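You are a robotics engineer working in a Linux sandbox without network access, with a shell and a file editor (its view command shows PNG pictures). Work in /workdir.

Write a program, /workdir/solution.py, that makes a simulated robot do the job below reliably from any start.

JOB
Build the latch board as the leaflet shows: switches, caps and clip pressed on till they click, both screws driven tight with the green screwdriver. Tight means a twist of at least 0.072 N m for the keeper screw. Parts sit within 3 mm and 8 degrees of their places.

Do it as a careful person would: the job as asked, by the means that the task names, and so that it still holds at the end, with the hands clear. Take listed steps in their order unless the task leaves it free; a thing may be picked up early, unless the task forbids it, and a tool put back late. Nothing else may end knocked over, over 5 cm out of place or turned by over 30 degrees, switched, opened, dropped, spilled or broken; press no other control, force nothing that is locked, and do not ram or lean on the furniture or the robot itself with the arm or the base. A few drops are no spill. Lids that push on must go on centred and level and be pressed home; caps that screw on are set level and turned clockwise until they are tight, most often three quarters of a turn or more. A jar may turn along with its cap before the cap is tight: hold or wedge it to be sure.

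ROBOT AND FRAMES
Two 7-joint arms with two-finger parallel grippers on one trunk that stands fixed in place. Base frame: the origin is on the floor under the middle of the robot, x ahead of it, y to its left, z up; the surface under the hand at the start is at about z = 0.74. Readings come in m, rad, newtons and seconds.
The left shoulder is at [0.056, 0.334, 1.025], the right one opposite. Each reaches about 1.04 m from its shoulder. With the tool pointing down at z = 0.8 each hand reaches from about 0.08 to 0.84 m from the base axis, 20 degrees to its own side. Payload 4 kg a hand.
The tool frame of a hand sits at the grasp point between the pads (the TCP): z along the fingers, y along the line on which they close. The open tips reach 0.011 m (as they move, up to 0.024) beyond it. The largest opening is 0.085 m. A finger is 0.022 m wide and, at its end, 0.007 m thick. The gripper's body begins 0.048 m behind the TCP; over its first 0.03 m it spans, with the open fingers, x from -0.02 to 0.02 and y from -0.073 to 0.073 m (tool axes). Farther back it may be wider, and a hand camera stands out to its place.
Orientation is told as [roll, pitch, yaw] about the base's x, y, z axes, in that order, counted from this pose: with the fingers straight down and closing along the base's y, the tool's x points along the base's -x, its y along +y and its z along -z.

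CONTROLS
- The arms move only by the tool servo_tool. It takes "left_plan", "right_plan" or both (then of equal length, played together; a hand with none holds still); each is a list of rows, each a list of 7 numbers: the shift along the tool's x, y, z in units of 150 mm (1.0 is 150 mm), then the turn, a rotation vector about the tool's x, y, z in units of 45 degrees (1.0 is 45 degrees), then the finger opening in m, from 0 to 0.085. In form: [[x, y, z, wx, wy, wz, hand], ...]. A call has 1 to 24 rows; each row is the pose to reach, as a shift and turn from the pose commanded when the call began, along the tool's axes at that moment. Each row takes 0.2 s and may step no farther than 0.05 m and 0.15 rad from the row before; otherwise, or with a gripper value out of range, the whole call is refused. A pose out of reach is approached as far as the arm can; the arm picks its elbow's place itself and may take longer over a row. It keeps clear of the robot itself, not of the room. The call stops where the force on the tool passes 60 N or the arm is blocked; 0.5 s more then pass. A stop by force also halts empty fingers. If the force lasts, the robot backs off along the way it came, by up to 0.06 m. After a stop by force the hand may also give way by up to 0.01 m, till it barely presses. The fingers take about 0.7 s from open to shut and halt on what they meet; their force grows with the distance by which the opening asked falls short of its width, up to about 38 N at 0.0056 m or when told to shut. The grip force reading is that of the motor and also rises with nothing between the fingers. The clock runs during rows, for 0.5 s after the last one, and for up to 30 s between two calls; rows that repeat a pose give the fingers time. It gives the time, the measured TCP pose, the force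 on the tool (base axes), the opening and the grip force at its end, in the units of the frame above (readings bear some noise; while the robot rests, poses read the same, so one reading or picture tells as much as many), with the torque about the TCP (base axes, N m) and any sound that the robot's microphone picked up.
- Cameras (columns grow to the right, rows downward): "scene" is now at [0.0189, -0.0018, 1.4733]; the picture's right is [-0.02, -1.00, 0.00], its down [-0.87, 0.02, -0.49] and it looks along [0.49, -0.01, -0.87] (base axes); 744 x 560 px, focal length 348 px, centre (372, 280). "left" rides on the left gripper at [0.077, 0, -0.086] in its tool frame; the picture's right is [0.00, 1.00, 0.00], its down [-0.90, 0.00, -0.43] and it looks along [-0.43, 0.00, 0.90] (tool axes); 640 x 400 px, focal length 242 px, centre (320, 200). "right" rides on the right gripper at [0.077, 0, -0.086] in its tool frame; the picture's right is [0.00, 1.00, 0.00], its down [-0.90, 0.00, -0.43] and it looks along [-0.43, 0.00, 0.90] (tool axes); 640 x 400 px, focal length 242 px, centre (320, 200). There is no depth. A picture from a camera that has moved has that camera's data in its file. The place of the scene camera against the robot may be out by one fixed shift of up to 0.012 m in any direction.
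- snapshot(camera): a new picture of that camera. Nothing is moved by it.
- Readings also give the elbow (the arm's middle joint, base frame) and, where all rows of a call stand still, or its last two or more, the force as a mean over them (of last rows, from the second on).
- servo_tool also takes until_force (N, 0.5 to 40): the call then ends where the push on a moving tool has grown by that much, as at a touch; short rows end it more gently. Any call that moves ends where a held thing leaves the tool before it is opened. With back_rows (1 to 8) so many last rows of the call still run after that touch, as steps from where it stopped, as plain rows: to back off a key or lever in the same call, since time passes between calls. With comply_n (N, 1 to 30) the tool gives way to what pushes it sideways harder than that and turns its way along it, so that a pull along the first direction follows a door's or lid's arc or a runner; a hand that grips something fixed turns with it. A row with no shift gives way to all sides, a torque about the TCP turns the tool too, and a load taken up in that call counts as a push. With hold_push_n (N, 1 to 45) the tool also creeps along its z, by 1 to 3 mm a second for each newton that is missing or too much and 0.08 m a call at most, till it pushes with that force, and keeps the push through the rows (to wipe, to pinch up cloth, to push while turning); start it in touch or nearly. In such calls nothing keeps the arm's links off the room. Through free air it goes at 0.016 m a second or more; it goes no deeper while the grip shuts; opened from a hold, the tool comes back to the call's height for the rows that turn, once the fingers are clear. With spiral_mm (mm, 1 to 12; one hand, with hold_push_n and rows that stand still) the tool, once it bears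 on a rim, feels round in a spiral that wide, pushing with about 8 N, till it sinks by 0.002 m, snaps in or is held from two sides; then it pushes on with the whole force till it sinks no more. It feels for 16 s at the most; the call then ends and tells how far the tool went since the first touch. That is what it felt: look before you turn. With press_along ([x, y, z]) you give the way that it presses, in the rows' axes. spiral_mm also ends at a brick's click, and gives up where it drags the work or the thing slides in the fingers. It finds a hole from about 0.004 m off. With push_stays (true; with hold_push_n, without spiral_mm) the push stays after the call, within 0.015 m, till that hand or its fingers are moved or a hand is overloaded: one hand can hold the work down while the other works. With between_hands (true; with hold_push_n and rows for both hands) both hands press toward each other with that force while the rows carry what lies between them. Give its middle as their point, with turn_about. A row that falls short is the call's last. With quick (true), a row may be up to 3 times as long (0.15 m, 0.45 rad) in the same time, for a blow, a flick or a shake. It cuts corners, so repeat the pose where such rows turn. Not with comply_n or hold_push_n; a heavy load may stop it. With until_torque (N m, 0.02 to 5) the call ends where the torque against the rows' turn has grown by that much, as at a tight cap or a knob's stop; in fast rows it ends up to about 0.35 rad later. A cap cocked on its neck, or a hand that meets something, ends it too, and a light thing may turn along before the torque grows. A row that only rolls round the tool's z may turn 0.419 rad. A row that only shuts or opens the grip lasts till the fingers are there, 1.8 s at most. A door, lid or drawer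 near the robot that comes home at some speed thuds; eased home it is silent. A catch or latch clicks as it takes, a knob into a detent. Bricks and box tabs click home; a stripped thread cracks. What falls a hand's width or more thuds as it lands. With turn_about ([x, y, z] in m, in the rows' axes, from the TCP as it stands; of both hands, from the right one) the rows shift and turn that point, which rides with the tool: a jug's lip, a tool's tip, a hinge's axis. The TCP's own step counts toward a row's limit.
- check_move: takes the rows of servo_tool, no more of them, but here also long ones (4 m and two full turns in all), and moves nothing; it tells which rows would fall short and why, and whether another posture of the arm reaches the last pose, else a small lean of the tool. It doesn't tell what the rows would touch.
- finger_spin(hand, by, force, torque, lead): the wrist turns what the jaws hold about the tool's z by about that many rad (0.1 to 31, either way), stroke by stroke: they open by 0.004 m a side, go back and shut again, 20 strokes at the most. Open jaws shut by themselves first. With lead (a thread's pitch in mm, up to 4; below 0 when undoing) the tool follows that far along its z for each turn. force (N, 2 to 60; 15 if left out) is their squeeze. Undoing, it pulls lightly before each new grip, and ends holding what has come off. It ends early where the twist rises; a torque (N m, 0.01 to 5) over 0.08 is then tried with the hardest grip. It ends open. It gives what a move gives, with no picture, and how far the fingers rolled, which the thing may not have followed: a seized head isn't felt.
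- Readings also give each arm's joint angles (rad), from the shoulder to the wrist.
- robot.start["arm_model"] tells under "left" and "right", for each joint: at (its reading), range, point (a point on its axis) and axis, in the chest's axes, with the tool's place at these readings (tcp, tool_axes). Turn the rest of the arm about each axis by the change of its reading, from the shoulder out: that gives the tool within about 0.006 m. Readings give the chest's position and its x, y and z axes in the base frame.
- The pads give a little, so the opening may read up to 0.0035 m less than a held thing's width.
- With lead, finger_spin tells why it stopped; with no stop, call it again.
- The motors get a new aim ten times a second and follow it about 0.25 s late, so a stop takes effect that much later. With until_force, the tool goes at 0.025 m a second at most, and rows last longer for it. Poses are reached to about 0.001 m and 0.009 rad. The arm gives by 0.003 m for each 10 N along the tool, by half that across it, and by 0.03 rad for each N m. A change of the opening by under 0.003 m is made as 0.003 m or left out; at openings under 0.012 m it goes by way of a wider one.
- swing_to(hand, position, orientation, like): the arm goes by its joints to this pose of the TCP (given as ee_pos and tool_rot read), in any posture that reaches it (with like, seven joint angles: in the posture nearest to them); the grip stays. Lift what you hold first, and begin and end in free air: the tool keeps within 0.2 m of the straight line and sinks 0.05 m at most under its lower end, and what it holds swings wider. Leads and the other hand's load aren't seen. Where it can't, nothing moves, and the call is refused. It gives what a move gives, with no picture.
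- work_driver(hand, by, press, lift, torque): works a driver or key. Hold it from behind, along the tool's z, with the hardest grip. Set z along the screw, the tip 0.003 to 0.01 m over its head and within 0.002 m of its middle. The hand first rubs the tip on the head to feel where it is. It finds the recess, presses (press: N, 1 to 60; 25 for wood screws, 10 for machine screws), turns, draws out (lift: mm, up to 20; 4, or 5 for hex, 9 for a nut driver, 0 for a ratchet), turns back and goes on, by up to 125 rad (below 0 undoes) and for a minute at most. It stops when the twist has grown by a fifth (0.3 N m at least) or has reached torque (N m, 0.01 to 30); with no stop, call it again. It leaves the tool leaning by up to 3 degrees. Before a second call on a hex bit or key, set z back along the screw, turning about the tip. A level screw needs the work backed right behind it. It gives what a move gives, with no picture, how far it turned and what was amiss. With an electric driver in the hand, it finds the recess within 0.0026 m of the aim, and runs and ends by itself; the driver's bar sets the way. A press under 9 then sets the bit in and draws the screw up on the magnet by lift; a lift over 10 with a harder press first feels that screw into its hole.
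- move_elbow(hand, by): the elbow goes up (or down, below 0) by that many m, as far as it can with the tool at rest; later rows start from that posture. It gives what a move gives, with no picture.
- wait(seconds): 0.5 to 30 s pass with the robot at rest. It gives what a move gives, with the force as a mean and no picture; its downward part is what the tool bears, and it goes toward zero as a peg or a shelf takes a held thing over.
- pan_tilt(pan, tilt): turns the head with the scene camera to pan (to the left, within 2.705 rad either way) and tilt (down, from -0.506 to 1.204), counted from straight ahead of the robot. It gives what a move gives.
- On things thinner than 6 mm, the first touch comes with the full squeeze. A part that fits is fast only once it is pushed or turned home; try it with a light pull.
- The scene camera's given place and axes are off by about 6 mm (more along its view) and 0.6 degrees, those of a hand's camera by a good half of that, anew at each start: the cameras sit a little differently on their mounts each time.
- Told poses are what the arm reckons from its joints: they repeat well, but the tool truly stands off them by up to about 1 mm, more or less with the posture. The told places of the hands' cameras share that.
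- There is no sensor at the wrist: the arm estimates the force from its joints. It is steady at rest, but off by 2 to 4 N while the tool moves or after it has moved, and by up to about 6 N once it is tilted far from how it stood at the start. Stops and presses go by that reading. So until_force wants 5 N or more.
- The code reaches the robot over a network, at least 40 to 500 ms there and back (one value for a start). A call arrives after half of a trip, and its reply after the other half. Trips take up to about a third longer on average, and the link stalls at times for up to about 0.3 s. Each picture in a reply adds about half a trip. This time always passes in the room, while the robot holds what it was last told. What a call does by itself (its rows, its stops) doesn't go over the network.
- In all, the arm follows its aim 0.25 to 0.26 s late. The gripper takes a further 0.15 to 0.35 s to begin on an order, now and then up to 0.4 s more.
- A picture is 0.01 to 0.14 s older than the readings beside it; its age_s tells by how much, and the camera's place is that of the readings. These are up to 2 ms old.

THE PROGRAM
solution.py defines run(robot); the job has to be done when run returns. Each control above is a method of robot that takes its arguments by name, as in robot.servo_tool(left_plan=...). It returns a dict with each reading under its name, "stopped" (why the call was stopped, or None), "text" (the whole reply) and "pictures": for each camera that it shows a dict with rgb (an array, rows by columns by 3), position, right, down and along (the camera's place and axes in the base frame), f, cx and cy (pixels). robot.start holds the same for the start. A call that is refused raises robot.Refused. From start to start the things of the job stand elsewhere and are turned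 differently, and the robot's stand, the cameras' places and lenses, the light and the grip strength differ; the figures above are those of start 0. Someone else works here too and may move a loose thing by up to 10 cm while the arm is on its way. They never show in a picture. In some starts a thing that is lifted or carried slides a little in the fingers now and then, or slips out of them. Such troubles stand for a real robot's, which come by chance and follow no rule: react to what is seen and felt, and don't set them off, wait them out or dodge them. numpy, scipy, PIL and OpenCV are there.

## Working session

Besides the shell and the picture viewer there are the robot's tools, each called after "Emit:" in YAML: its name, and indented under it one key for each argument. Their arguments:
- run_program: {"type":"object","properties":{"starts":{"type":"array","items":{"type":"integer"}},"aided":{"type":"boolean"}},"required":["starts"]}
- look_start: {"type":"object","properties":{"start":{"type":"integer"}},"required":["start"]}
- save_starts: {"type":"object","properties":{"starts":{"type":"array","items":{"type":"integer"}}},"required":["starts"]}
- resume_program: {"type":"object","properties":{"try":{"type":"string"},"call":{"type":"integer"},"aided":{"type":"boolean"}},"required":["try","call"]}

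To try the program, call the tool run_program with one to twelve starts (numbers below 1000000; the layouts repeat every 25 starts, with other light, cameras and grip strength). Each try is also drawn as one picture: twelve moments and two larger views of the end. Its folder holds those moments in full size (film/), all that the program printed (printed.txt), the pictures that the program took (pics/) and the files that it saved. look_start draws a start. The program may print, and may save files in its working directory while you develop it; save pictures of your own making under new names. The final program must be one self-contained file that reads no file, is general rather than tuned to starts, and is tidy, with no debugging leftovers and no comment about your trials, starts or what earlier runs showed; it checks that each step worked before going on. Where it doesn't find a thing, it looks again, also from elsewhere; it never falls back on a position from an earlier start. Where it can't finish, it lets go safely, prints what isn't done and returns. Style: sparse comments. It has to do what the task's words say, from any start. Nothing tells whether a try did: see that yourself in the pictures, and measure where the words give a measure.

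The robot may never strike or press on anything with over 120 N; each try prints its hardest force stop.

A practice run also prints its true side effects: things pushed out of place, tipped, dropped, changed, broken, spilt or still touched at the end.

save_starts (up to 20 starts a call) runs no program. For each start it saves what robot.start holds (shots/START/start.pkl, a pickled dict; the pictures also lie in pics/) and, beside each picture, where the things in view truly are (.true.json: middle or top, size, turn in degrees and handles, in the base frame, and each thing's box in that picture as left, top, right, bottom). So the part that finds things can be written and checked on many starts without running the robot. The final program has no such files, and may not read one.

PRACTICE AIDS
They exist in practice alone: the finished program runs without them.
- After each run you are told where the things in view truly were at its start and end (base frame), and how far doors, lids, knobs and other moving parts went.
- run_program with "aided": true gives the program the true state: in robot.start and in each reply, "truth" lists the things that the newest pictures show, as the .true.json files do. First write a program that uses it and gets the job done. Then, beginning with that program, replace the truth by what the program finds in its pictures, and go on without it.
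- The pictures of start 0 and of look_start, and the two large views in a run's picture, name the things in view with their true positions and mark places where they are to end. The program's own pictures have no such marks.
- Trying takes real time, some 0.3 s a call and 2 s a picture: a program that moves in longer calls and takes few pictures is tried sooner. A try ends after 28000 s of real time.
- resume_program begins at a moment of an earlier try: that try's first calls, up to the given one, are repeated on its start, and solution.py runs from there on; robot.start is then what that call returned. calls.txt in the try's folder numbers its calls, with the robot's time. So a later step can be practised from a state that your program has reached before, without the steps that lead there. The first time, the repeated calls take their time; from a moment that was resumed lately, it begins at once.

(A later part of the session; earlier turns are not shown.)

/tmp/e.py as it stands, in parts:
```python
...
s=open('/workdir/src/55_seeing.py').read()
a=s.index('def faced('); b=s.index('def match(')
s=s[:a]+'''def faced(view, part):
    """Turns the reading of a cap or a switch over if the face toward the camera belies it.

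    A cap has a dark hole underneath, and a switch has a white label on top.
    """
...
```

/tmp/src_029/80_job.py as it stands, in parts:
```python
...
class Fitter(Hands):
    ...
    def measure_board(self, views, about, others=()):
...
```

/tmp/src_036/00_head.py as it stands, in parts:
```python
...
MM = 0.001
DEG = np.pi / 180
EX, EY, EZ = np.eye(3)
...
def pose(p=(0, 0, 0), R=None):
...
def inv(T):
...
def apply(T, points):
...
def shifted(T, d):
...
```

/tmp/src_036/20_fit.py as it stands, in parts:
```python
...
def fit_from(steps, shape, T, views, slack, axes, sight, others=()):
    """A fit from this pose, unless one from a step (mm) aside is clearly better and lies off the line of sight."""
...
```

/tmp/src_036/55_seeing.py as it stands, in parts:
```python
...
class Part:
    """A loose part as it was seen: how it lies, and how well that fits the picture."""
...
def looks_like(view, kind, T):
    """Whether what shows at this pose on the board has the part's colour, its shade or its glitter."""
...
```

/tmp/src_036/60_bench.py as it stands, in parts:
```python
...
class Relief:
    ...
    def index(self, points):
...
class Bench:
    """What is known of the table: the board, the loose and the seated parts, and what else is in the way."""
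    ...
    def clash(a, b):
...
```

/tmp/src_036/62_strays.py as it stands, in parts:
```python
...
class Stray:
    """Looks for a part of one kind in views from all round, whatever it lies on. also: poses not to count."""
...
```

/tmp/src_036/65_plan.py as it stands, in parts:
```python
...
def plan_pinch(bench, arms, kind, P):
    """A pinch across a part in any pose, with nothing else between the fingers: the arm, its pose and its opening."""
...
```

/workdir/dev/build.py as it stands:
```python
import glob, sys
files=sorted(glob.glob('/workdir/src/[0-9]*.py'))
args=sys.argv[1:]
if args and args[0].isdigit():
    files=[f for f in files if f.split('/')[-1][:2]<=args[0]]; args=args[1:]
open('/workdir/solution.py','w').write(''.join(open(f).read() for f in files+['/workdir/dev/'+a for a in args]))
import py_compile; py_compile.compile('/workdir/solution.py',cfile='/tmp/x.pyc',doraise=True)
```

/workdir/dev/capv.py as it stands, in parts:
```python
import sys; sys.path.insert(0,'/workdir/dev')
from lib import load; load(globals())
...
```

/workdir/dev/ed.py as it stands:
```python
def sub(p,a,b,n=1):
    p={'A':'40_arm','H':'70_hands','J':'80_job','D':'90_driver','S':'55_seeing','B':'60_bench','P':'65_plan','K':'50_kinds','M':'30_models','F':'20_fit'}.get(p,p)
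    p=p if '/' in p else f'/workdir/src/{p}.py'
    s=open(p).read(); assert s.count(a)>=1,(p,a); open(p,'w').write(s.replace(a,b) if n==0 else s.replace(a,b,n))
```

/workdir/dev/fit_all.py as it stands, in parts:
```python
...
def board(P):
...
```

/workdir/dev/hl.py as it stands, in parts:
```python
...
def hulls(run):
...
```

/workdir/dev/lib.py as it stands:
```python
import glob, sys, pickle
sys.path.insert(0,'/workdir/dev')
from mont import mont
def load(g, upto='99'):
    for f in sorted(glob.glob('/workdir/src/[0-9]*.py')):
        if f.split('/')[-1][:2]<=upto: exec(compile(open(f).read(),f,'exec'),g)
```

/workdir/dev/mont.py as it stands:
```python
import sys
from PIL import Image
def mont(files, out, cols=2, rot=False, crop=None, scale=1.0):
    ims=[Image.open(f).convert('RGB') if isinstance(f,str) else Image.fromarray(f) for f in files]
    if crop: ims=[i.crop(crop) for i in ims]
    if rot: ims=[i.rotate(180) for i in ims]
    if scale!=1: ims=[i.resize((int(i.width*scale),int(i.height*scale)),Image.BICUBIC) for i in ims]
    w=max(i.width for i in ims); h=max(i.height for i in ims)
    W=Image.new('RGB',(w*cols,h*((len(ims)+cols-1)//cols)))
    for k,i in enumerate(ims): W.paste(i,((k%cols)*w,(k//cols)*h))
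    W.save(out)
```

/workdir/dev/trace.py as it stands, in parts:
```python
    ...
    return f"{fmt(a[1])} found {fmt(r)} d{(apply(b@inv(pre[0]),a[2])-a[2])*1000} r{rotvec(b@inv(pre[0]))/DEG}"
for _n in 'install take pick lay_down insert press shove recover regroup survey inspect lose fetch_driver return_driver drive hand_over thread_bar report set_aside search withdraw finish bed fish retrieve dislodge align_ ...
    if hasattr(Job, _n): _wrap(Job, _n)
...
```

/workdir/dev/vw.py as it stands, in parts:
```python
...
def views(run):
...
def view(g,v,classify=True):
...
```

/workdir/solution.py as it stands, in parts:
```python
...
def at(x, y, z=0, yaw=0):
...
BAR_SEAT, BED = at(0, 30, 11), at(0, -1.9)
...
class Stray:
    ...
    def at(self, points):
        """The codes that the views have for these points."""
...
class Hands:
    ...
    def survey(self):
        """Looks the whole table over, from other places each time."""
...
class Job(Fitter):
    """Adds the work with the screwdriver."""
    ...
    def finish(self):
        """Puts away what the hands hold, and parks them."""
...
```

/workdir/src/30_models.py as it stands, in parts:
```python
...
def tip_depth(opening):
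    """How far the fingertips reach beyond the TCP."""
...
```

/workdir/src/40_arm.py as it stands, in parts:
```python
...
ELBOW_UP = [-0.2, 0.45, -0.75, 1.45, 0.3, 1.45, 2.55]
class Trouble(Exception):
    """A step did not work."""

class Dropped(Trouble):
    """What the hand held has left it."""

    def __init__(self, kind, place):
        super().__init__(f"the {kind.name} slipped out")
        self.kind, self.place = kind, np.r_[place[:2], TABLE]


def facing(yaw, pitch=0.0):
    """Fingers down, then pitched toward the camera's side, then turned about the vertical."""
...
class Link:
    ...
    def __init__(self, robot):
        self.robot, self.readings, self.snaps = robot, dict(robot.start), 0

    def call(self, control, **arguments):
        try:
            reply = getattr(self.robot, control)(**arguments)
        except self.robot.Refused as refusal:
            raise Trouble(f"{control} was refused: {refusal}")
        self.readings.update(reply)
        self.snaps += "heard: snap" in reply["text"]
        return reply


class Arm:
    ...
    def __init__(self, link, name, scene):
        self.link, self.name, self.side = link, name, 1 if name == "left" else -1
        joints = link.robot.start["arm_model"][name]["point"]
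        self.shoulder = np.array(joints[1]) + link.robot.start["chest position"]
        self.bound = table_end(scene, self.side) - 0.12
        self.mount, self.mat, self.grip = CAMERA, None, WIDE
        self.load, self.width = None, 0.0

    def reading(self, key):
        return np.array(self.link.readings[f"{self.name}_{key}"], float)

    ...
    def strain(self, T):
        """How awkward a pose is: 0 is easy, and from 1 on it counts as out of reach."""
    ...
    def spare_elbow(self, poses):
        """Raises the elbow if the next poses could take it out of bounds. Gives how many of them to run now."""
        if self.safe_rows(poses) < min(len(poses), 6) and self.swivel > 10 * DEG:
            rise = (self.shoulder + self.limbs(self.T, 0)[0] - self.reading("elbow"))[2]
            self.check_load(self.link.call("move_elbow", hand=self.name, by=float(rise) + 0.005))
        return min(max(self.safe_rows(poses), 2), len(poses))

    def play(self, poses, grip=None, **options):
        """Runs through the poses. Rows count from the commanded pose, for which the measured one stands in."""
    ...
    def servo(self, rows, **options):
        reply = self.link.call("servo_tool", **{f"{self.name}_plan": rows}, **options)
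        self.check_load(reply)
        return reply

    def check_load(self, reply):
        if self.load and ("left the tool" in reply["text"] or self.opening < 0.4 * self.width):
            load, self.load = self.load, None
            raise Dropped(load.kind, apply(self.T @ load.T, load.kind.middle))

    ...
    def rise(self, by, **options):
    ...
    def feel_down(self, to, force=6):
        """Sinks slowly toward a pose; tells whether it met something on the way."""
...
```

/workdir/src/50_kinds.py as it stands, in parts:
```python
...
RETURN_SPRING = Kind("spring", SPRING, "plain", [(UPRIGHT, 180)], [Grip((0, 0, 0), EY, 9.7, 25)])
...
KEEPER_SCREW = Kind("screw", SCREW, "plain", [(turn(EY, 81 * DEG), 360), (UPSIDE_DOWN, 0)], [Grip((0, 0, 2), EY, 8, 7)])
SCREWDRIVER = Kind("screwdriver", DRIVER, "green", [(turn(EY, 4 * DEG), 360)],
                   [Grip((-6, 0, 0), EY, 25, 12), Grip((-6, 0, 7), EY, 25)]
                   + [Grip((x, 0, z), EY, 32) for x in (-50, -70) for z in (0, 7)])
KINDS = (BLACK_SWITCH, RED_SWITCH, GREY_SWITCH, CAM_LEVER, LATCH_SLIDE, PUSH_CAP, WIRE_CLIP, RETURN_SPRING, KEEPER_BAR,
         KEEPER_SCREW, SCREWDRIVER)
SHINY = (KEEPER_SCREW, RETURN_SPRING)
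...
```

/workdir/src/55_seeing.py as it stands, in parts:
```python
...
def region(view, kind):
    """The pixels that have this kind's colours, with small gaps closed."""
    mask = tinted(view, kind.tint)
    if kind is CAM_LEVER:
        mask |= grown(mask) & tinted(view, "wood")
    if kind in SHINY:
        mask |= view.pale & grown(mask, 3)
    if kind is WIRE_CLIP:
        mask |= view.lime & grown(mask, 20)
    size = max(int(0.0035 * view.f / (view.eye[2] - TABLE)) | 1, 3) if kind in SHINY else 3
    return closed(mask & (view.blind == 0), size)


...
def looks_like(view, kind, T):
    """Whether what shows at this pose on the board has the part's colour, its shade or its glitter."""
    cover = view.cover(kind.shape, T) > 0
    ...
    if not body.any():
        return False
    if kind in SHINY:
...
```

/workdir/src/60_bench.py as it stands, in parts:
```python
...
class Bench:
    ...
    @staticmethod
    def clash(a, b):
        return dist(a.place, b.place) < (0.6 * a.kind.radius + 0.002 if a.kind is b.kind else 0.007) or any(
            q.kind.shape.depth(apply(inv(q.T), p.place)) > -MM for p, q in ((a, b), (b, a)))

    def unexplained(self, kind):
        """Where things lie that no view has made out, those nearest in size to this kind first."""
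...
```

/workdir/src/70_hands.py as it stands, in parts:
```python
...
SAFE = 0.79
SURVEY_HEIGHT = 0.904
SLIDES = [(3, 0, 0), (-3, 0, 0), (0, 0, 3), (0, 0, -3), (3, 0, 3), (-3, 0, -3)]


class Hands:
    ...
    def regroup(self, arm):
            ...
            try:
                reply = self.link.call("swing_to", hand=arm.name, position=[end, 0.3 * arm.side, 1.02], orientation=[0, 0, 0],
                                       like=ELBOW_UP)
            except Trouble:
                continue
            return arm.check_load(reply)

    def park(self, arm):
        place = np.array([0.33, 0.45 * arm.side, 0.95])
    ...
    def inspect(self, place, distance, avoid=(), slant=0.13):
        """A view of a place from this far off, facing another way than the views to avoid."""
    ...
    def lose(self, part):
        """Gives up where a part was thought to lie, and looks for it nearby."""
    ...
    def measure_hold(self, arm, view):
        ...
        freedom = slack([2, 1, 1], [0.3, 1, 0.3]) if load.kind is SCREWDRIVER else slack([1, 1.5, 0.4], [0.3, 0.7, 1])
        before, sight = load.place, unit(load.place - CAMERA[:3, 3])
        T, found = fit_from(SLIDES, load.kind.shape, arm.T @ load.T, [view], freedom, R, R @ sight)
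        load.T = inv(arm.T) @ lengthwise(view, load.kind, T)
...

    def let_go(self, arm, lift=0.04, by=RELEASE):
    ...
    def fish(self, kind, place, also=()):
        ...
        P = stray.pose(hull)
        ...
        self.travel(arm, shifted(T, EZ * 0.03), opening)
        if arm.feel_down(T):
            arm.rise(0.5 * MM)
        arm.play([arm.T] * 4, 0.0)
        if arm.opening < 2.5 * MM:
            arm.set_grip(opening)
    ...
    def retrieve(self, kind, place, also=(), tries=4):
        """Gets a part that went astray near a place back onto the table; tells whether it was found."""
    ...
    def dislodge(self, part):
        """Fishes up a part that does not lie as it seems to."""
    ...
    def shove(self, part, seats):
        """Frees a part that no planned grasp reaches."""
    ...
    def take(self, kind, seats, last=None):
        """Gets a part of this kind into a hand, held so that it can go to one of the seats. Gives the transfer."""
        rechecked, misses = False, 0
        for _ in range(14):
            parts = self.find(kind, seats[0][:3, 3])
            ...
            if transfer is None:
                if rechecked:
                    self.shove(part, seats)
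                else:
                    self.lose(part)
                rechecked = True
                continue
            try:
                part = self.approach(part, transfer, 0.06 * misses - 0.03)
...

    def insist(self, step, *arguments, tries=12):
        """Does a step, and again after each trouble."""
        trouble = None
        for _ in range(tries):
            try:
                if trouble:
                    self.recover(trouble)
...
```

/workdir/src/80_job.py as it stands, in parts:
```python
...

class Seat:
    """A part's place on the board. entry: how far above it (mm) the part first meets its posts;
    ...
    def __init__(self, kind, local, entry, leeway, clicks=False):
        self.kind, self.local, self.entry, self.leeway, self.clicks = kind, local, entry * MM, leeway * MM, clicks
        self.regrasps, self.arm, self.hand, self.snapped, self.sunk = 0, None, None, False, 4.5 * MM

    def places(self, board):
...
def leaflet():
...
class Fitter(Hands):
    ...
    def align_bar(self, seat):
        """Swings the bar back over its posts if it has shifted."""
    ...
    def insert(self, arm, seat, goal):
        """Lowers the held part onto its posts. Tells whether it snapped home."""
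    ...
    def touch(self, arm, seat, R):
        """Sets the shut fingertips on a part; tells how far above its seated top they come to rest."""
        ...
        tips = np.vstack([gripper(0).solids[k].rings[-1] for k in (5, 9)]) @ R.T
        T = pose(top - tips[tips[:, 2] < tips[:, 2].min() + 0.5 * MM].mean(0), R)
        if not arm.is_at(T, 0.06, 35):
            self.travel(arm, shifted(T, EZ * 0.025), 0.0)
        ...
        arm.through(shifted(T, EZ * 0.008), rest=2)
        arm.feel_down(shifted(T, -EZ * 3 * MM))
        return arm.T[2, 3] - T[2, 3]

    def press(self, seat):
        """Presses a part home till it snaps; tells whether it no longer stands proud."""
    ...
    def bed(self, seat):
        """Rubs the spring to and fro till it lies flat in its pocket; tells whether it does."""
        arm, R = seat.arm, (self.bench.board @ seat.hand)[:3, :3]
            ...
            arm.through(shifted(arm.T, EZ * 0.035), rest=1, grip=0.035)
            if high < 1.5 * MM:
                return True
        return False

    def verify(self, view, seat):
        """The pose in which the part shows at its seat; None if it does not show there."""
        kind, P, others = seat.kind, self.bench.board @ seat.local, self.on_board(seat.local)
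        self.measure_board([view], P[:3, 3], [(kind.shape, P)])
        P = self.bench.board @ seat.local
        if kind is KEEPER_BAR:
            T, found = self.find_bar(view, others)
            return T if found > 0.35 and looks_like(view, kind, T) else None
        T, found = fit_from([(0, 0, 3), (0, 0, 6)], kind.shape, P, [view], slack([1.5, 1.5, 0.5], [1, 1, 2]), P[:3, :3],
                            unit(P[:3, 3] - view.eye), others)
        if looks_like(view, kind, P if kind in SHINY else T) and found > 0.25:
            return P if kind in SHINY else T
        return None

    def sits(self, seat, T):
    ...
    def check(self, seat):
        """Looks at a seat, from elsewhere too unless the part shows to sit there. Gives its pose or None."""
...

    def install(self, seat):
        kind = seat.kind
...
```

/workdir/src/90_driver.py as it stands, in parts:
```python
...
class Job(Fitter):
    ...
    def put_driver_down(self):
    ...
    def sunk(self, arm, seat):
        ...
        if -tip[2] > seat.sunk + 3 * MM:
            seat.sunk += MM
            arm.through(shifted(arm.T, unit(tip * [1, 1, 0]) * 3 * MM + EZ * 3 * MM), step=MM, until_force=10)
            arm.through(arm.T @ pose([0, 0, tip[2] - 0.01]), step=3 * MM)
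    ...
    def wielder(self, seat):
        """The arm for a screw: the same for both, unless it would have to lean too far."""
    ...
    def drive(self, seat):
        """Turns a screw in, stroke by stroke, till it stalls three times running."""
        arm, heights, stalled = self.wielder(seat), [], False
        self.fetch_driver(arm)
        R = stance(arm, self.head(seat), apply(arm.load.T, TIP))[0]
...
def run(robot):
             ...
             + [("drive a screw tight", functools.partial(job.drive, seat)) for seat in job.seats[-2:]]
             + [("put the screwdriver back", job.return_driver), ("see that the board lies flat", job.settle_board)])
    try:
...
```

View /tmp/b.png

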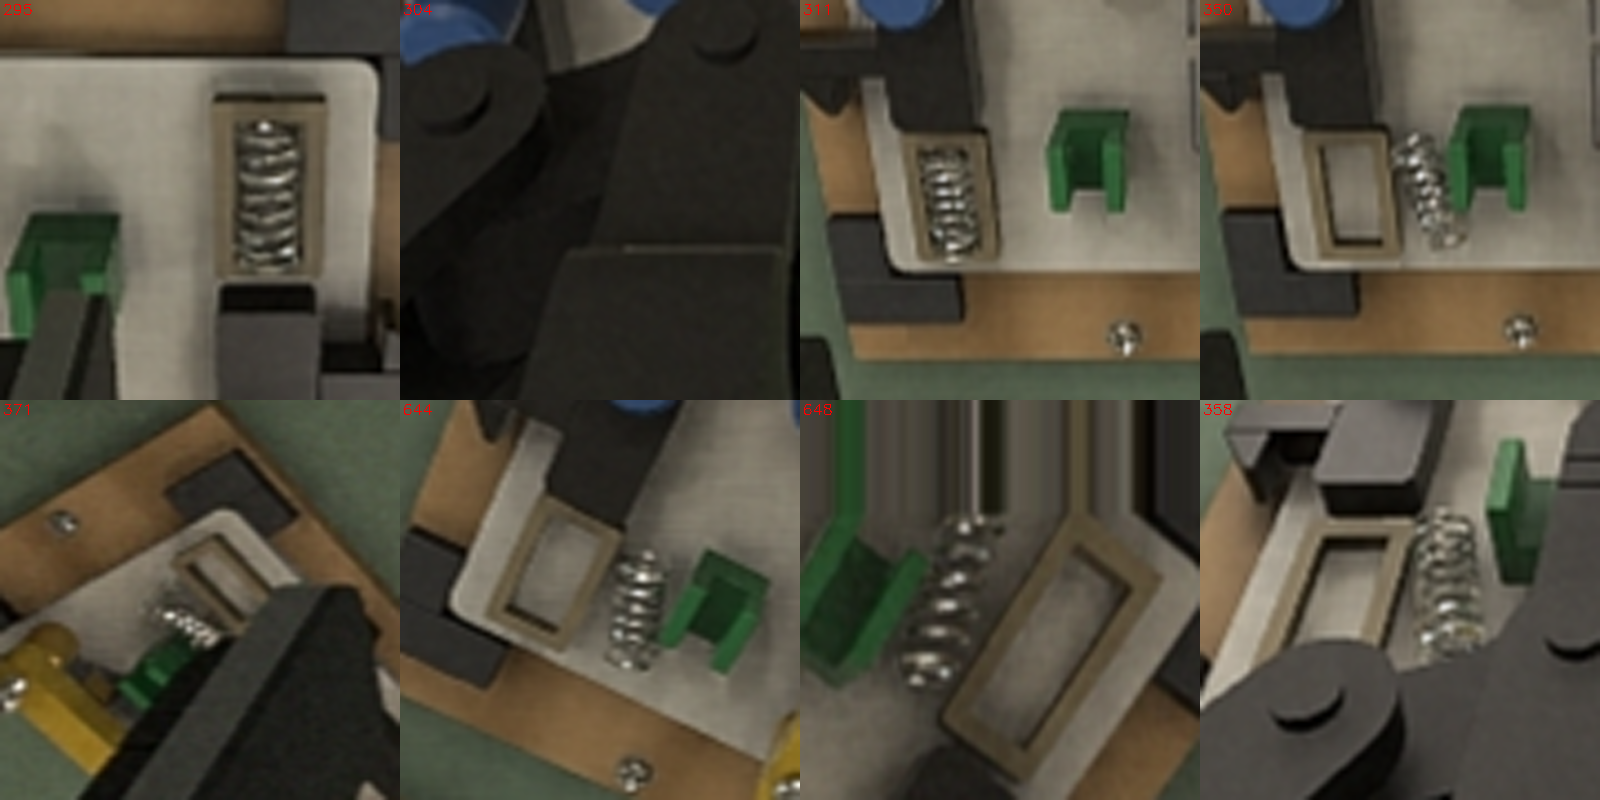

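View /tmp/a.png

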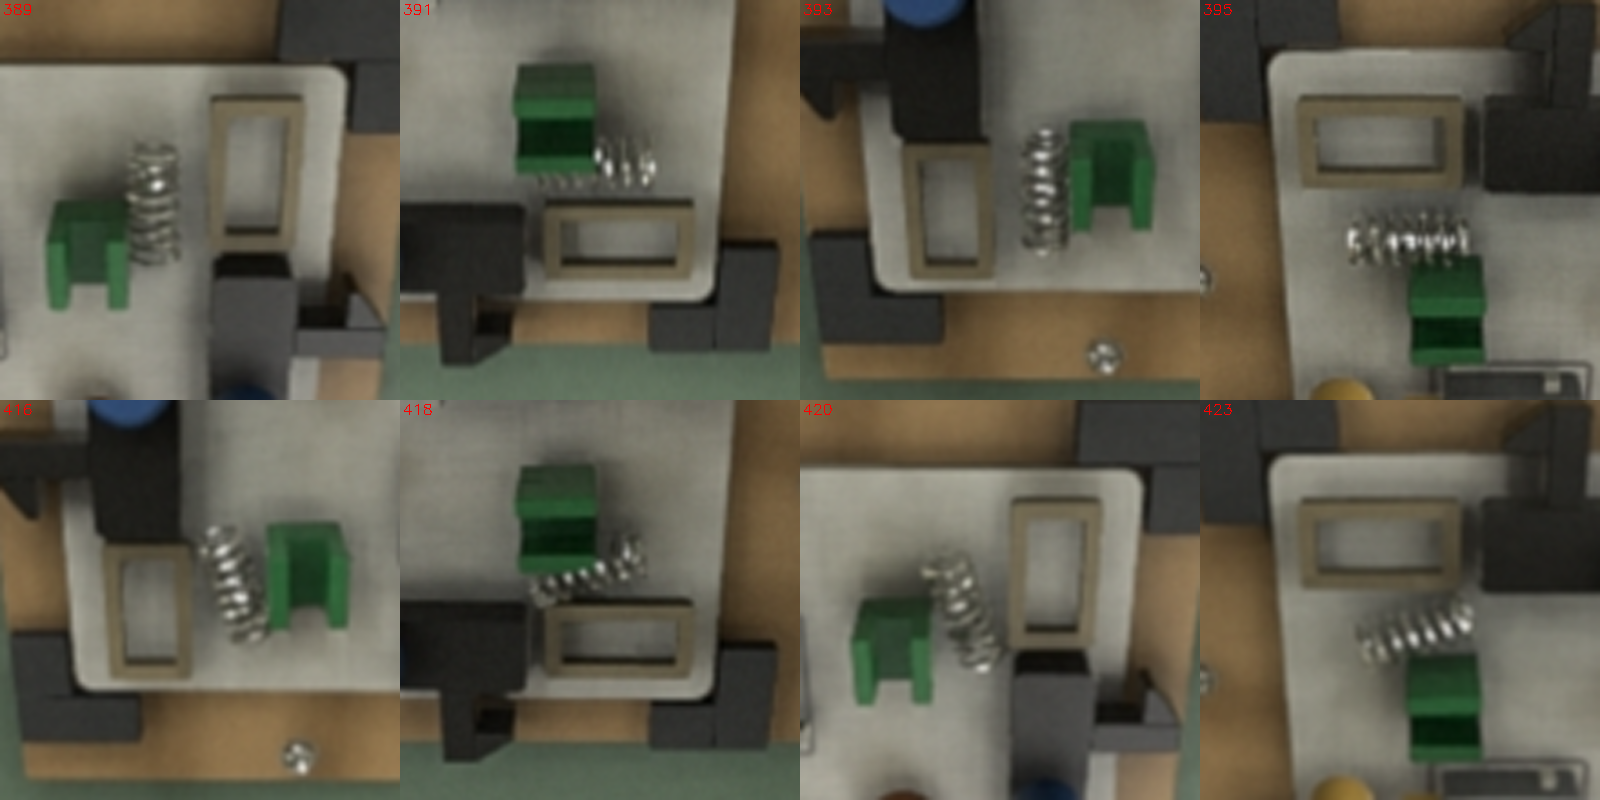

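```bash
cd /workdir; cat > /tmp/s1.py <<'E'
import sys; sys.path.insert(0,'dev')
from lib import *; load(globals())
from vw import *
np.set_printoptions(precision=1,suppress=True,linewidth=200)
run=sys.argv[1]; V=views(run); H=pickle.load(open(glob.glob(f'runs/{run}*')[0]+'/hulls.pkl','rb'))
K={k.name:k for k in KINDS}
class FA(Arm):
    def __init__(s,name): s.name=name; s.side=1 if name=='left' else -1; s.shoulder=np.array([0.056,0.334*s.side,1.025]); s.bound=0.7
arms=[FA('left'),FA('right')]
for h in H:
    if h['within']>0.1: continue
    b=Bench(); b.board,b.fixture,b.tape,b.big,b.heights=h['board'],h['fixture'],h['tape'],h['big'],h['heights']
    b.seated=[(s.kind.shape,s.local) for s in leaflet()[:h['seated']]]; b.loose=[Part(K[n],r,T,1) for n,r,T in h['loose']]
    k=K[h['kind']]; s=Stray(b,k,[view(globals(),V[n]) for n in h['views']],h['known'])
    hull=s.hull(h['place'],h['within'])
    if hull is None: continue
    P=s.pose(hull); L=inv(b.board)@P
    r=plan_pinch(b,arms,k,P)
    print(h['views'],k.name,apply(L,k.middle)*1e3,'axis',L[:3,0]*10,end=' ')
    if r:
        G=inv(b.board)@r[1]; print('tip',apply(G,EZ*tip_depth(0.01))*1e3,'y',G[:3,1]*10,'z',G[:3,2]*10,round(r[2]*1e3))
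    else: print(None)
E
time python /tmp/s1.py 036_start13
```

```text
[389, 391, 393, 395] spring [ 79.1 -12.    5.9] axis [9.7 2.1 0.8] tip [ 93.1 -11.1   4.8] y [ -0.5 -10.    0. ] z [  0.  -0. -10.] 22
[416, 418, 420, 423] spring [ 76.8 -13.2   6. ] axis [-8.5 -5.1  1. ] tip [ 79.  -20.8  11.2] y [9.6 2.8 0. ] z [ 1.  -3.3 -9.4] 34
[446, 448, 450, 452] spring [ 77.8 -17.2   5.7] axis [-9.9  0.9 -1.2] tip [ 91.7 -18.5   4.8] y [ -0.9 -10.    0. ] z [  0.  -0. -10.] 20
[473, 475, 477, 479] spring [ 74.7 -12.5   6. ] axis [10.   0.2 -0.7] tip [ 88.4 -16.7   4.8] y [ 4.8  8.8 -0. ] z [  0.  -0. -10.] 24
[627, 629, 632, 634] spring [ 69.6 -16.5   5.9] axis [ 9.8 -1.4  1.3] tip [ 68.4 -24.4  10.7] y [ 9.9 -1.4  0. ] z [-0.5 -3.4 -9.4] 33
real	0m11.072s
user	0m11.264s
sys	0m0.132s
```

```bash
cd /workdir/runs; awk '$1>=415 && $1<=470' 041_start18/log.txt | cut -c1-230 | grep -v "inspect\|measure_board"; grep -h "left the tool" */log.txt | sed 's/.*w[0-9.]* //' | sed 's/row [0-9]*/row N/' | sort | uniq -c; grep -n "^ *43[01] " 041_start18/calls.txt
```

```text
 417    984     = approach <screwdriver r0 [435.1 123.8] yaw-0 s0.81>
 417    984     pick  <screwdriver r0 [435.1 123.8] yaw-0 s0.81> <T L w25/37 lean9 roll0 st0.0 ->-1 g[ 0.   0.  13.2]>
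 419    990      . l 6 {'until_force': 6} [424.4 123.6 763.9] F [-0.1 -0.6  1.6] Mz0.29 w37.6 stopped in row 6 (left hand): FORCE
 421    994    = take <T L w25/37 lean9 roll0 st0.0 ->-1 g[ 0.   0.  13.2]>
 422    994    = measure_hold pic422 ok True d[0.2 0.2 0.4] r[ 0.1 -0.1  0.4]
 422    994    hand_over  L
 426   1005     = measure_driver found None tip [113.9   0.6   1.2] d[-0.5 -0.3 -2.3] r[ 0.   0.9 -0.1]
 427   1011     . r 18 {'until_force': 10} [500.3 -33.8 892.7] F [ 0.1 -2.5  0.8] Mz0.33 w55.3 
 427   1011     seize  R 8
 429   1015     = seize [0. 0. 0.][0. 0. 0.]
 431   1020     . l 5  [499.5  69.3 875. ] F [-1.   1.4 -0.7] Mz0.54 w54.7 stopped in row 5 (right hand): the held thing left the tool
 433   1020     !! measure_driver Trouble the screwdriver does not show where the hand should hold it
 433   1020    !! hand_over Trouble the screwdriver does not show where the hand should hold it
 433   1020   !! fetch_driver Trouble the screwdriver does not show where the hand should hold it
 433   1020  !! drive Trouble the screwdriver does not show where the hand should hold it
 433   1020  recover  the screwdriver does not show where the hand should hold it
 433   1020  drive  <screw -94,30>
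 433   1020   fetch_driver  R
 446   1053    !! true_up Trouble the screwdriver does not show where the hand should hold it
 446   1053   !! fetch_driver Trouble the screwdriver does not show where the hand should hold it
 446   1053  !! drive Trouble the screwdriver does not show where the hand should hold it
 446   1053  recover  the screwdriver does not show where the hand should hold it
 446   1053  drive  <screw -94,30>
 446   1053   fetch_driver  R
 459   1090    !! true_up Trouble the screwdriver does not show where the hand should hold it
 459   1090   !! fetch_driver Trouble the screwdriver does not show where the hand should hold it
 459   1090  !! drive Trouble the screwdriver does not show where the hand should hold it
 459   1090  recover  the screwdriver does not show where the hand should hold it
 459   1090  drive  <screw -94,30>
 459   1090   fetch_driver  R
 463   1103    . r 24  [500.5 -33.8 899.3] F [ 0.2  0.1 -0.6] Mz0.23 w0.0 stopped in row 9 (right hand): the held thing left the tool
 463   1103   !! fetch_driver Dropped the screwdriver slipped out
 463   1103  !! drive Dropped the screwdriver slipped out
 463   1103  recover  the screwdriver slipped out
 463   1103   retrieve  screwdriver [500.8   4.6 740. ]
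 463   1103    search  screwdriver [500.8   4.6 740. ] (0.26 0.2)
 467   1116    = search True
 467   1116   = retrieve True
 467   1116  drive  <screw -94,30>
 467   1116   fetch_driver  R
 467   1116    take  screwdriver ([500.   0. 860.][-35.2  35.2  84.9]) L
 467   1116     = find (<screwdriver r0 [476.4  50. ] yaw81 s0.80>)
 467   1116     = plan <T L w25/37 lean9 roll0 st0.3 ->-1 g[ 0.   0.  13.2]>
 470   1126     = approach <screwdriver r0 [475.9  50.6] yaw82 s0.76>
 470   1126     pick  <screwdriver r0 [475.9  50.6] yaw82 s0.76> <T L w25/37 lean9 roll0 st0.3 ->-1 g[ 0.   0.  13.2]>
      2 1 (right hand): the held thing left the tool
      2 10 (left hand): the held thing left the tool
      1 10 (right hand): the held thing left the tool
      1 12 (right hand): the held thing left the tool
      1 14 (left hand): the held thing left the tool
      2 15 (left hand): the held thing left the tool
      1 16 (left hand): the held thing left the tool
      1 16 (right hand): the held thing left the tool
      1 18 (left hand): the held thing left the tool
      1 18 (right hand): the held thing left the tool
      1 19 (right hand): the held thing left the tool
      1 21 (right hand): the held thing left the tool
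      1 22 (left hand): the held thing left the tool
      2 24 (left hand): the held thing left the tool
      3 3 (left hand): the held thing left the tool
      3 3 (right hand): the held thing left the tool
      1 4 (left hand): the held thing left the tool
      2 4 (right hand): the held thing left the tool
      1 5 (left hand): the held thing left the tool
      2 5 (right hand): the held thing left the tool
      1 6 (left hand): the held thing left the tool
      5 7 (left hand): the held thing left the tool
      1 7 (right hand): the held thing left the tool
      1 8 (left hand): the held thing left the tool
      1 8 (right hand): the held thing left the tool
      2 9 (left hand): the held thing left the tool
      1 9 (right hand): the held thing left the tool
430:430 1017.8 s servo_tool
431:431 1019.6 s servo_tool
```

```bash
cd /workdir/runs; grep -n "screwdriver" 041_start21/log.txt | head -30 | cut -c1-200; grep -c . 041_start21/printed.txt; cat 041_*/printed.txt | sort | uniq -c | sort -rn
```

```text
343: 362    644  = find (<screwdriver r0 [ 437.  -227.6] yaw82 s0.89> <screwdriver r0 [ 429.  -325.4] yaw-93 s0.68>)
344: 362    644  lose  <screwdriver r0 [ 437.  -227.6] yaw82 s0.89>
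345: 362    644   search  screwdriver [ 437.  -227.6  752.5] (0.26 0.2 0.26)
350: 368    659  = find (<screwdriver r0 [ 436.8 -225.9] yaw82 s0.93> <screwdriver r0 [ 429.  -325.4] yaw-93 s0.68>)
353: 368    659    take  screwdriver ([500.   0. 860.][-35.2  35.2  84.9]) L
354: 368    659     = find (<screwdriver r0 [ 436.8 -225.9] yaw82 s0.93> <screwdriver r0 [ 429.  -325.4] yaw-93 s0.68>)
357: 368    659     lose  <screwdriver r0 [ 436.8 -225.9] yaw82 s0.93>
358: 368    659      search  screwdriver [ 436.8 -225.9  752.5] (0.26 0.2 0.26)
362: 370    665     = find (<screwdriver r0 [ 437.2 -226. ] yaw82 s0.93> <screwdriver r0 [ 429.  -325.4] yaw-93 s0.68>)
365: 370    665     shove  <screwdriver r0 [ 437.2 -226. ] yaw82 s0.93> ([500.   0. 860.][-35.2  35.2  84.9])
369: 374    682      lose  <screwdriver r0 [ 398.2 -248.5] yaw82 s0.93>
370: 374    682       search  screwdriver [ 398.2 -248.5  752.5] (0.26 0.2 0.26)
374: 377    691     = find (<screwdriver r0 [ 437.2 -226.3] yaw81 s0.89> <screwdriver r0 [ 429.  -325.4] yaw-93 s0.68>)
377: 377    691     shove  <screwdriver r0 [ 437.2 -226.3] yaw81 s0.89> ([500.   0. 860.][-35.2  35.2  84.9])
381: 382    710      lose  <screwdriver r0 [ 398.3 -248.8] yaw81 s0.89>
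382: 382    710       search  screwdriver [ 398.3 -248.8  752.5] (0.26 0.2 0.26)
386: 385    717     = find (<screwdriver r0 [ 437.5 -226.2] yaw81 s0.89> <screwdriver r0 [ 429.  -325.4] yaw-93 s0.68>)
389: 385    717     shove  <screwdriver r0 [ 437.5 -226.2] yaw81 s0.89> ([500.   0. 860.][-35.2  35.2  84.9])
393: 390    736      lose  <screwdriver r0 [ 398.5 -248.7] yaw81 s0.89>
394: 390    736       search  screwdriver [ 398.5 -248.7  752.5] (0.26 0.2 0.26)
398: 393    743     = find (<screwdriver r0 [ 437.5 -226.2] yaw81 s0.89> <screwdriver r0 [ 429.  -325.4] yaw-93 s0.68>)
401: 393    743     shove  <screwdriver r0 [ 437.5 -226.2] yaw81 s0.89> ([500.   0. 860.][-35.2  35.2  84.9])
405: 398    762      lose  <screwdriver r0 [ 398.5 -248.7] yaw81 s0.89>
406: 398    762       search  screwdriver [ 398.5 -248.7  752.5] (0.26 0.2 0.26)
410: 401    770     = find (<screwdriver r0 [ 437.4 -226.3] yaw81 s0.89> <screwdriver r0 [ 429.  -325.4] yaw-93 s0.68>)
413: 401    770     shove  <screwdriver r0 [ 437.4 -226.3] yaw81 s0.89> ([500.   0. 860.][-35.2  35.2  84.9])
417: 406    788      lose  <screwdriver r0 [ 398.4 -248.8] yaw81 s0.89>
418: 406    788       search  screwdriver [ 398.4 -248.8  752.5] (0.26 0.2 0.26)
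422: 409    796     = find (<screwdriver r0 [ 437.2 -226.2] yaw81 s0.89> <screwdriver r0 [ 429.  -325.4] yaw-93 s0.68>)
425: 409    796     shove  <screwdriver r0 [ 437.2 -226.2] yaw81 s0.89> ([500.   0. 860.][-35.2  35.2  84.9])
15
     12 trouble: the screwdriver could not be taken
      8 trouble: the screwdriver slid off the screw
      6 trouble: the screwdriver slipped out
      3 trouble: the screwdriver does not show where the hand should hold it
      2 not done: drive a screw tight, drive a screw tight, put the screwdriver back, see that the board lies flat
      1 trouble: the screwdriver sat askew in the hand
      1 trouble: the latch slide slid in the fingers
      1 trouble: the keeper bar slipped out
      1 trouble: the fingers did not close on the black switch as they should
      1 trouble: the clip slipped out
      1 trouble: the cap slipped out
      1 trouble: the cap slid in the fingers
      1 trouble: the cam lever slid in the fingers
```

```bash
cd /workdir; cp -r src /tmp/src_041; cat > /tmp/e2.py <<'E'
import sys; sys.path.insert(0,'/workdir/dev')
from ed import sub
# either hand's load is checked after each call
sub('A','''        self.robot, self.readings, self.snaps = robot, dict(robot.start), 0
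''','''        self.robot, self.readings, self.snaps, self.arms = robot, dict(robot.start), 0, []
''')
sub('A','''        self.snaps += "heard: snap" in reply["text"]
''','''        self.snaps += "heard: snap" in reply["text"]
        for arm in self.arms:
            arm.check_load(reply)
''')
sub('A','''        self.load, self.width = None, 0.0

''','''        self.load, self.width = None, 0.0
        link.arms.append(self)

''')
sub('A','''self.check_load(self.link.call("move_elbow", hand=self.name, by=float(rise) + 0.005))''','''self.link.call("move_elbow", hand=self.name, by=float(rise) + 0.005)''')
sub('A','''        reply = self.link.call("servo_tool", **{f"{self.name}_plan": rows}, **options)
        self.check_load(reply)
        return reply
''','''        return self.link.call("servo_tool", **{f"{self.name}_plan": rows}, **options)
''')
sub('A','''        if self.load and ("left the tool" in reply["text"] or self.opening < 0.4 * self.width):''',
'''        if self.load and (f"({self.name} hand): the held thing left" in reply["text"] or self.opening < 0.4 * self.width):''')
sub('H','''            try:
                reply = self.link.call("swing_to", hand=arm.name, position=[end, 0.3 * arm.side, 1.02], orientation=[0, 0, 0],
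                                       like=ELBOW_UP)
            except Trouble:
                continue
            return arm.check_load(reply)
''','''            with contextlib.suppress(Refusal):
                return self.link.call("swing_to", hand=arm.name, position=[end, 0.3 * arm.side, 1.02], orientation=[0, 0, 0],
                                      like=ELBOW_UP)
''')
sub('A','''class Dropped(Trouble):''','''class Refusal(Trouble):
    """The robot would not take a call."""


class Dropped(Trouble):''')
sub('A','raise Trouble(f"{control} was refused','raise Refusal(f"{control} was refused')
# one screwdriver
sub('B','''    def clash(a, b):
        return dist''','''    def clash(a, b):
        """Whether two readings rule each other out. There is only one screwdriver."""
        if a.kind is b.kind is SCREWDRIVER:
            return True
        return dist''')
sub('H','''        rechecked, misses = False, 0
''','''        stuck = misses = 0
''')
sub('H','''                if rechecked:
                    self.shove(part, seats)
                else:
                    self.lose(part)
                rechecked = True
                continue
''','''                stuck += 1
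                remedies = {1: lambda: self.lose(part), 4: self.survey, 7: lambda: self.dislodge(part)}
                remedies.get(stuck, lambda: self.shove(part, seats))()
                continue
''')
sub('H','''fit_from(SLIDES, load.kind.shape, arm.T @ load.T,''','''fit_from(steps, load.kind.shape, arm.T @ load.T,''')
sub('H','''        before, sight = load.place,''','''        steps = SLIDES[:2] if load.kind is KEEPER_SCREW else SLIDES
        before, sight = load.place,''')
sub('H','''        if arm.feel_down(T):
            arm.rise(0.5 * MM)
        arm.play([arm.T] * 4, 0.0)
        if arm.opening < 2.5''','''        if kind in SHINY:  # round things need the fingertips as low as they go
            arm.feel_down(shifted(T, -EZ * 4 * MM), 5)
        elif arm.feel_down(T):
            arm.rise(0.5 * MM)
        arm.play([arm.T] * 4, 0.0)
        if arm.opening < 2.5''')
sub('H','''    def insist(self, step, *arguments, tries=12):''','''    def insist(self, step, *arguments, tries=16):''')
sub('H','''        for _ in range(tries):
            try:
                if trouble:''','''        for attempt in range(tries):
            if attempt > 2 and self.link.readings["time"] > PATIENCE:
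                break
            try:
                if trouble:''')
sub('H','''SURVEY_HEIGHT = 0.904
''','''SURVEY_HEIGHT = 0.904
PATIENCE = 3000
''')
# touch
sub('J','''        T = pose(top - tips[tips[:, 2] < tips[:, 2].min() + 0.5 * MM].mean(0), R)
''','''        T = pose(top - tips[(tips[:, 2] < tips[:, 2].min() + 0.5 * MM) | (seat.kind in SHINY)].mean(0), R)
''')
sub('J','''        arm.feel_down(shifted(T, -EZ * 3 * MM))
        return''','''        arm.feel_down(shifted(T, -EZ * 8 * MM))
        return''')
sub('J','''pocket; tells whether it does."""''','''pocket. Gives how proud it stands in the end."""''')
sub('J','''            if high < 1.5 * MM:
                return True
        return False
''','''            if high < 1.5 * MM:
                break
        return high

    def sound(self, seat):
        """Feels how far above its starting height a screw's head stands."""
        above = apply(self.bench.board @ seat.local, EZ * 0.03)
        hands = [(arm, facing(yaw * DEG, pitch * DEG)) for arm in self.arms for yaw in range(0, 360, 30) for pitch in (0, -8, -15)]
        arm, R = min(hands, key=lambda h: h[0].strain(pose(above - 0.025 * h[1][:, 2], h[1])) ** 2 + 20 * h[1][2, 2])
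        high = self.touch(arm, seat, R)
        arm.rise(0.035)
        return high
''')
s=open('/workdir/src/80_job.py').read()
i=s.index('    def install(self, seat):')
s=s[:i]+'''    def confirm_by_eye(self, seat):
        kind, proud = seat.kind, seat.clicks and not seat.snapped and not self.press(seat)
        T = self.check(seat)
        P = self.bench.board @ seat.local
        if proud or not (seat.snapped or self.sits(seat, T)):
            hand, seat.hand = seat.hand, None
            self.tumbled.add(kind)
            if T is not None:
                self.bench.loose.append(Part(kind, 0, T, 1))
            if T is not None or self.retrieve(kind, P[:3, 3], [P]):
                raise Trouble(f"the {kind.name} was not on its seat")
            seat.hand = hand
            print(f"the {kind.name} went onto its seat, but does not show clearly there")

    def confirm_by_touch(self, seat):
        kind, place = seat.kind, (self.bench.board @ seat.local)[:3, 3]
        self.measure_board([self.inspect(place, 0.17)], place, [(kind.shape, self.bench.board @ seat.local)])
        high = self.bed(seat) if kind is RETURN_SPRING else self.sound(seat)
        if not max(1.5 * MM - seat.sunk, -7 * MM) < high < (1.5 if kind is RETURN_SPRING else 3) * MM:
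            seat.hand = None
            if kind is RETURN_SPRING and high > 0:
                self.bench.loose.append(Part(kind, 0, seat.places(self.bench.board)[0], 1))
            else:
                self.retrieve(kind, place)
            raise Trouble(f"the {kind.name} was not on its seat")

    def install(self, seat):
        """Seats a part, unless that is done, and makes sure that it sits there."""
        kind = seat.kind
        self.bench.seated = [pair for pair in self.bench.seated if pair[1] is not seat.local]
        if seat.hand is None:
            if kind is KEEPER_SCREW:
                self.align_bar(self.seats[-3])
            transfer = self.take(kind, seat.places(self.bench.board))
            seat.snapped, seat.sunk = self.insert(transfer.arm, seat, transfer.goal), RECESS
            seat.arm, seat.hand = transfer.arm, inv(self.bench.board) @ transfer.arm.T
            self.let_go(transfer.arm, 0.035)
        if kind in SHINY:
            self.confirm_by_touch(seat)
        else:
            self.confirm_by_eye(seat)
        self.bench.failed = []
        self.bench.seated.append((kind.shape, seat.local))
'''
open('/workdir/src/80_job.py','w').write(s)
sub('J','''        self.regrasps, self.arm, self.hand, self.snapped, self.sunk = 0, None, None, False, 4.5 * MM
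''','''        self.arm, self.hand, self.snapped = None, None, False
        self.regrasps, self.misses, self.sunk = 0, 0, RECESS
''')
sub('J','''class Seat:''','''RECESS = 4.5 * MM


class Seat:''')
sub('J','''        if looks_like(view, kind, P if kind in SHINY else T) and found > 0.25:
            return P if kind in SHINY else T
        return None
''','''        return T if looks_like(view, kind, T) and found > 0.25 else None
''')
sub('S','''    if kind in SHINY:
        return np.median(np.linalg.norm(np.dstack(view.slopes)[body], axis=1) / (view.rgb[body].mean(1) + 10)) > 0.14
''','')
sub('S',"has the part's colour, its shade or its glitter.","has the part's colour or its shade.")
sub('D','''            seat.sunk += MM
''','''            seat.sunk, seat.misses = seat.sunk + MM, seat.misses + 1
''')
sub('D','''        arm, heights, stalled = self.wielder(seat), [], False
''','''        if seat.misses > 1:
            self.put_driver_down()
            self.install(seat)
            seat.misses = 0
        arm, heights, stalled = self.wielder(seat), [], False
''')
sub('D','''("see that the board lies flat", job.settle_board)])''','''("see that the board lies flat", job.settle_board),
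                ("see that the spring is still in its pocket", functools.partial(job.install, job.seats[-4]))])''')
sub('/workdir/dev/trace.py',"withdraw finish bed fish","withdraw finish sound bed fish")
E
python /tmp/e2.py && grep -n "check_load\|SHINY" src/*.py | cut -c1-150; grep -h "left the tool" runs/*/log.txt | grep -vc "hand): the held thing left"; grep -h "left the tool" runs/*/log.txt | grep -v "stopped in row" | head -3; grep -h "Dropped" runs/0[34]*/log.txt | head -0
```

```text
src/40_arm.py:58:            arm.check_load(reply)
src/40_arm.py:165:    def check_load(self, reply):
src/50_kinds.py:63:SHINY = (KEEPER_SCREW, RETURN_SPRING)
src/55_seeing.py:67:    if kind in SHINY:
src/55_seeing.py:71:    size = max(int(0.0035 * view.f / (view.eye[2] - TABLE)) | 1, 3) if kind in SHINY else 3
src/55_seeing.py:176:        if kind in SHINY:
src/62_strays.py:92:            if kind not in SHINY:
src/62_strays.py:100:        for _ in range(0 if kind in SHINY else 2):
src/65_plan.py:131:        if not roll or target == part.rest and kind not in SHINY:
src/70_hands.py:126:        kinds = SHINY if kind in SHINY else (kind,)
src/70_hands.py:179:        rivals = [p for p in self.bench.loose if p.kind in SHINY and self.bench.clash(p, tracked)] if kind in SHINY else []
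src/70_hands.py:264:        if kind in SHINY:  # round things need the fingertips as low as they go
src/70_hands.py:337:            if kind not in SHINY:
src/80_job.py:160:        T = pose(top - tips[(tips[:, 2] < tips[:, 2].min() + 0.5 * MM) | (seat.kind in SHINY)].mean(0), R)
src/80_job.py:268:        if kind in SHINY:
0
```

```bash
cd /workdir; cat > dev/r7.py <<'E'

def _run(robot):
    job = Job(robot)
    for arm in job.arms: arm.rise(0.03)
    job.bench.seated = [(s.kind.shape, s.local) for s in job.seats]
    def find_board(views, bulky):
        b = job.bench; b.board = at(643, -81, 750, -90); b.fixture = b.board @ inv(BED); job.measure_board(views, b.board[:3, 3])
    job.bench.find_board = find_board
    job.survey()
    arm = job.arms[1]
    T = min((pose([0.613, -0.165, 0.78], facing(a * DEG)) for a in (90, -90)), key=arm.strain)
    for s in job.seats[-4:]:
        s.arm, s.hand = arm, inv(job.bench.board) @ T
    for s in (job.seats[-2], job.seats[-1], job.seats[-4]):
        job.insist(job.install, s, tries=6)
    job.finish()
E
python dev/build.py trace.py r7.py; python -m pyflakes solution.py 2>/dev/null | head; python -c "import solution"
```

```text
(no output)
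```

Emit:
resume_program:
  try: "041_start22"
  call: 365

```text
start 22: the program ran to its end; ended at 970 s after 126 calls; force stops 0; side effects: none; picture: runs/042_start22/film.png
truly, at the start (base frame, m): cam lever middle [0.517, 0.236, 0.744], turned 54.0 degrees; cam lever middle [0.403, -0.042, 0.744], turned 68.0 degrees; latch slide middle [0.768, 0.056, 0.744], turned -67.0 degrees; return spring middle [0.731, -0.072, 0.745], turned -153.0 degrees; keeper bar middle [0.554, -0.158, 0.744], turned 88.0 degrees; black microswitch middle [0.495, 0.038, 0.745], turned 98.0 degrees; red microswitch middle [0.718, 0.27, 0.745], turned -24.0 degrees; grey microswitch middle [0.787, -0.072, 0.745], turned -155.0 degrees; push cap middle [0.635, 0.181, 0.745], turned 176.0 degrees; push cap middle [0.447, -0.001, 0.745], turned 139.0 degrees; push cap middle [0.333, -0.001, 0.745], turned -119.0 degrees; push cap middle [0.653, 0.128, 0.745], turned -167.0 degrees; wire clip middle [0.593, 0.265, 0.747], turned 60.0 degrees; keeper screw middle [0.791, -0.183, 0.743], turned -84.0 degrees; two keycap middle [0.545, 0.334, 0.746], turned -87.0 degrees; zero keycap middle [0.603, 0.334, 0.746], turned -89.0 degrees
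truly, at the end (base frame, m): cam lever middle [0.648, -0.093, 0.754], turned -93.0 degrees; cam lever middle [0.648, -0.032, 0.754], turned -93.0 degrees; latch slide middle [0.604, -0.08, 0.754], turned -90.0 degrees; keeper bar middle [0.674, -0.081, 0.765], turned -90.0 degrees; black microswitch middle [0.672, -0.026, 0.755], turned -90.0 degrees; red microswitch middle [0.672, -0.084, 0.755], turned -90.0 degrees; grey microswitch middle [0.672, -0.142, 0.755], turned -90.0 degrees; push cap middle [0.614, -0.035, 0.765], turned 23.0 degrees; push cap middle [0.644, -0.104, 0.765], turned 120.0 degrees; push cap middle [0.614, -0.115, 0.765], turned 121.0 degrees; push cap middle [0.644, -0.044, 0.765], turned -114.0 degrees; wire clip middle [0.644, -0.152, 0.759], turned 90.0 degrees; keeper screw middle [0.674, 0.014, 0.768], turned 100.0 degrees; seven keycap middle [0.545, 0.45, 0.746], turned -101.0 degrees; start keycap middle [0.545, 0.392, 0.746], turned -94.0 degrees; green screwdriver middle [0.401, -0.217, 0.755], turned 121.0 degrees
trouble: the spring was not on its seat
```

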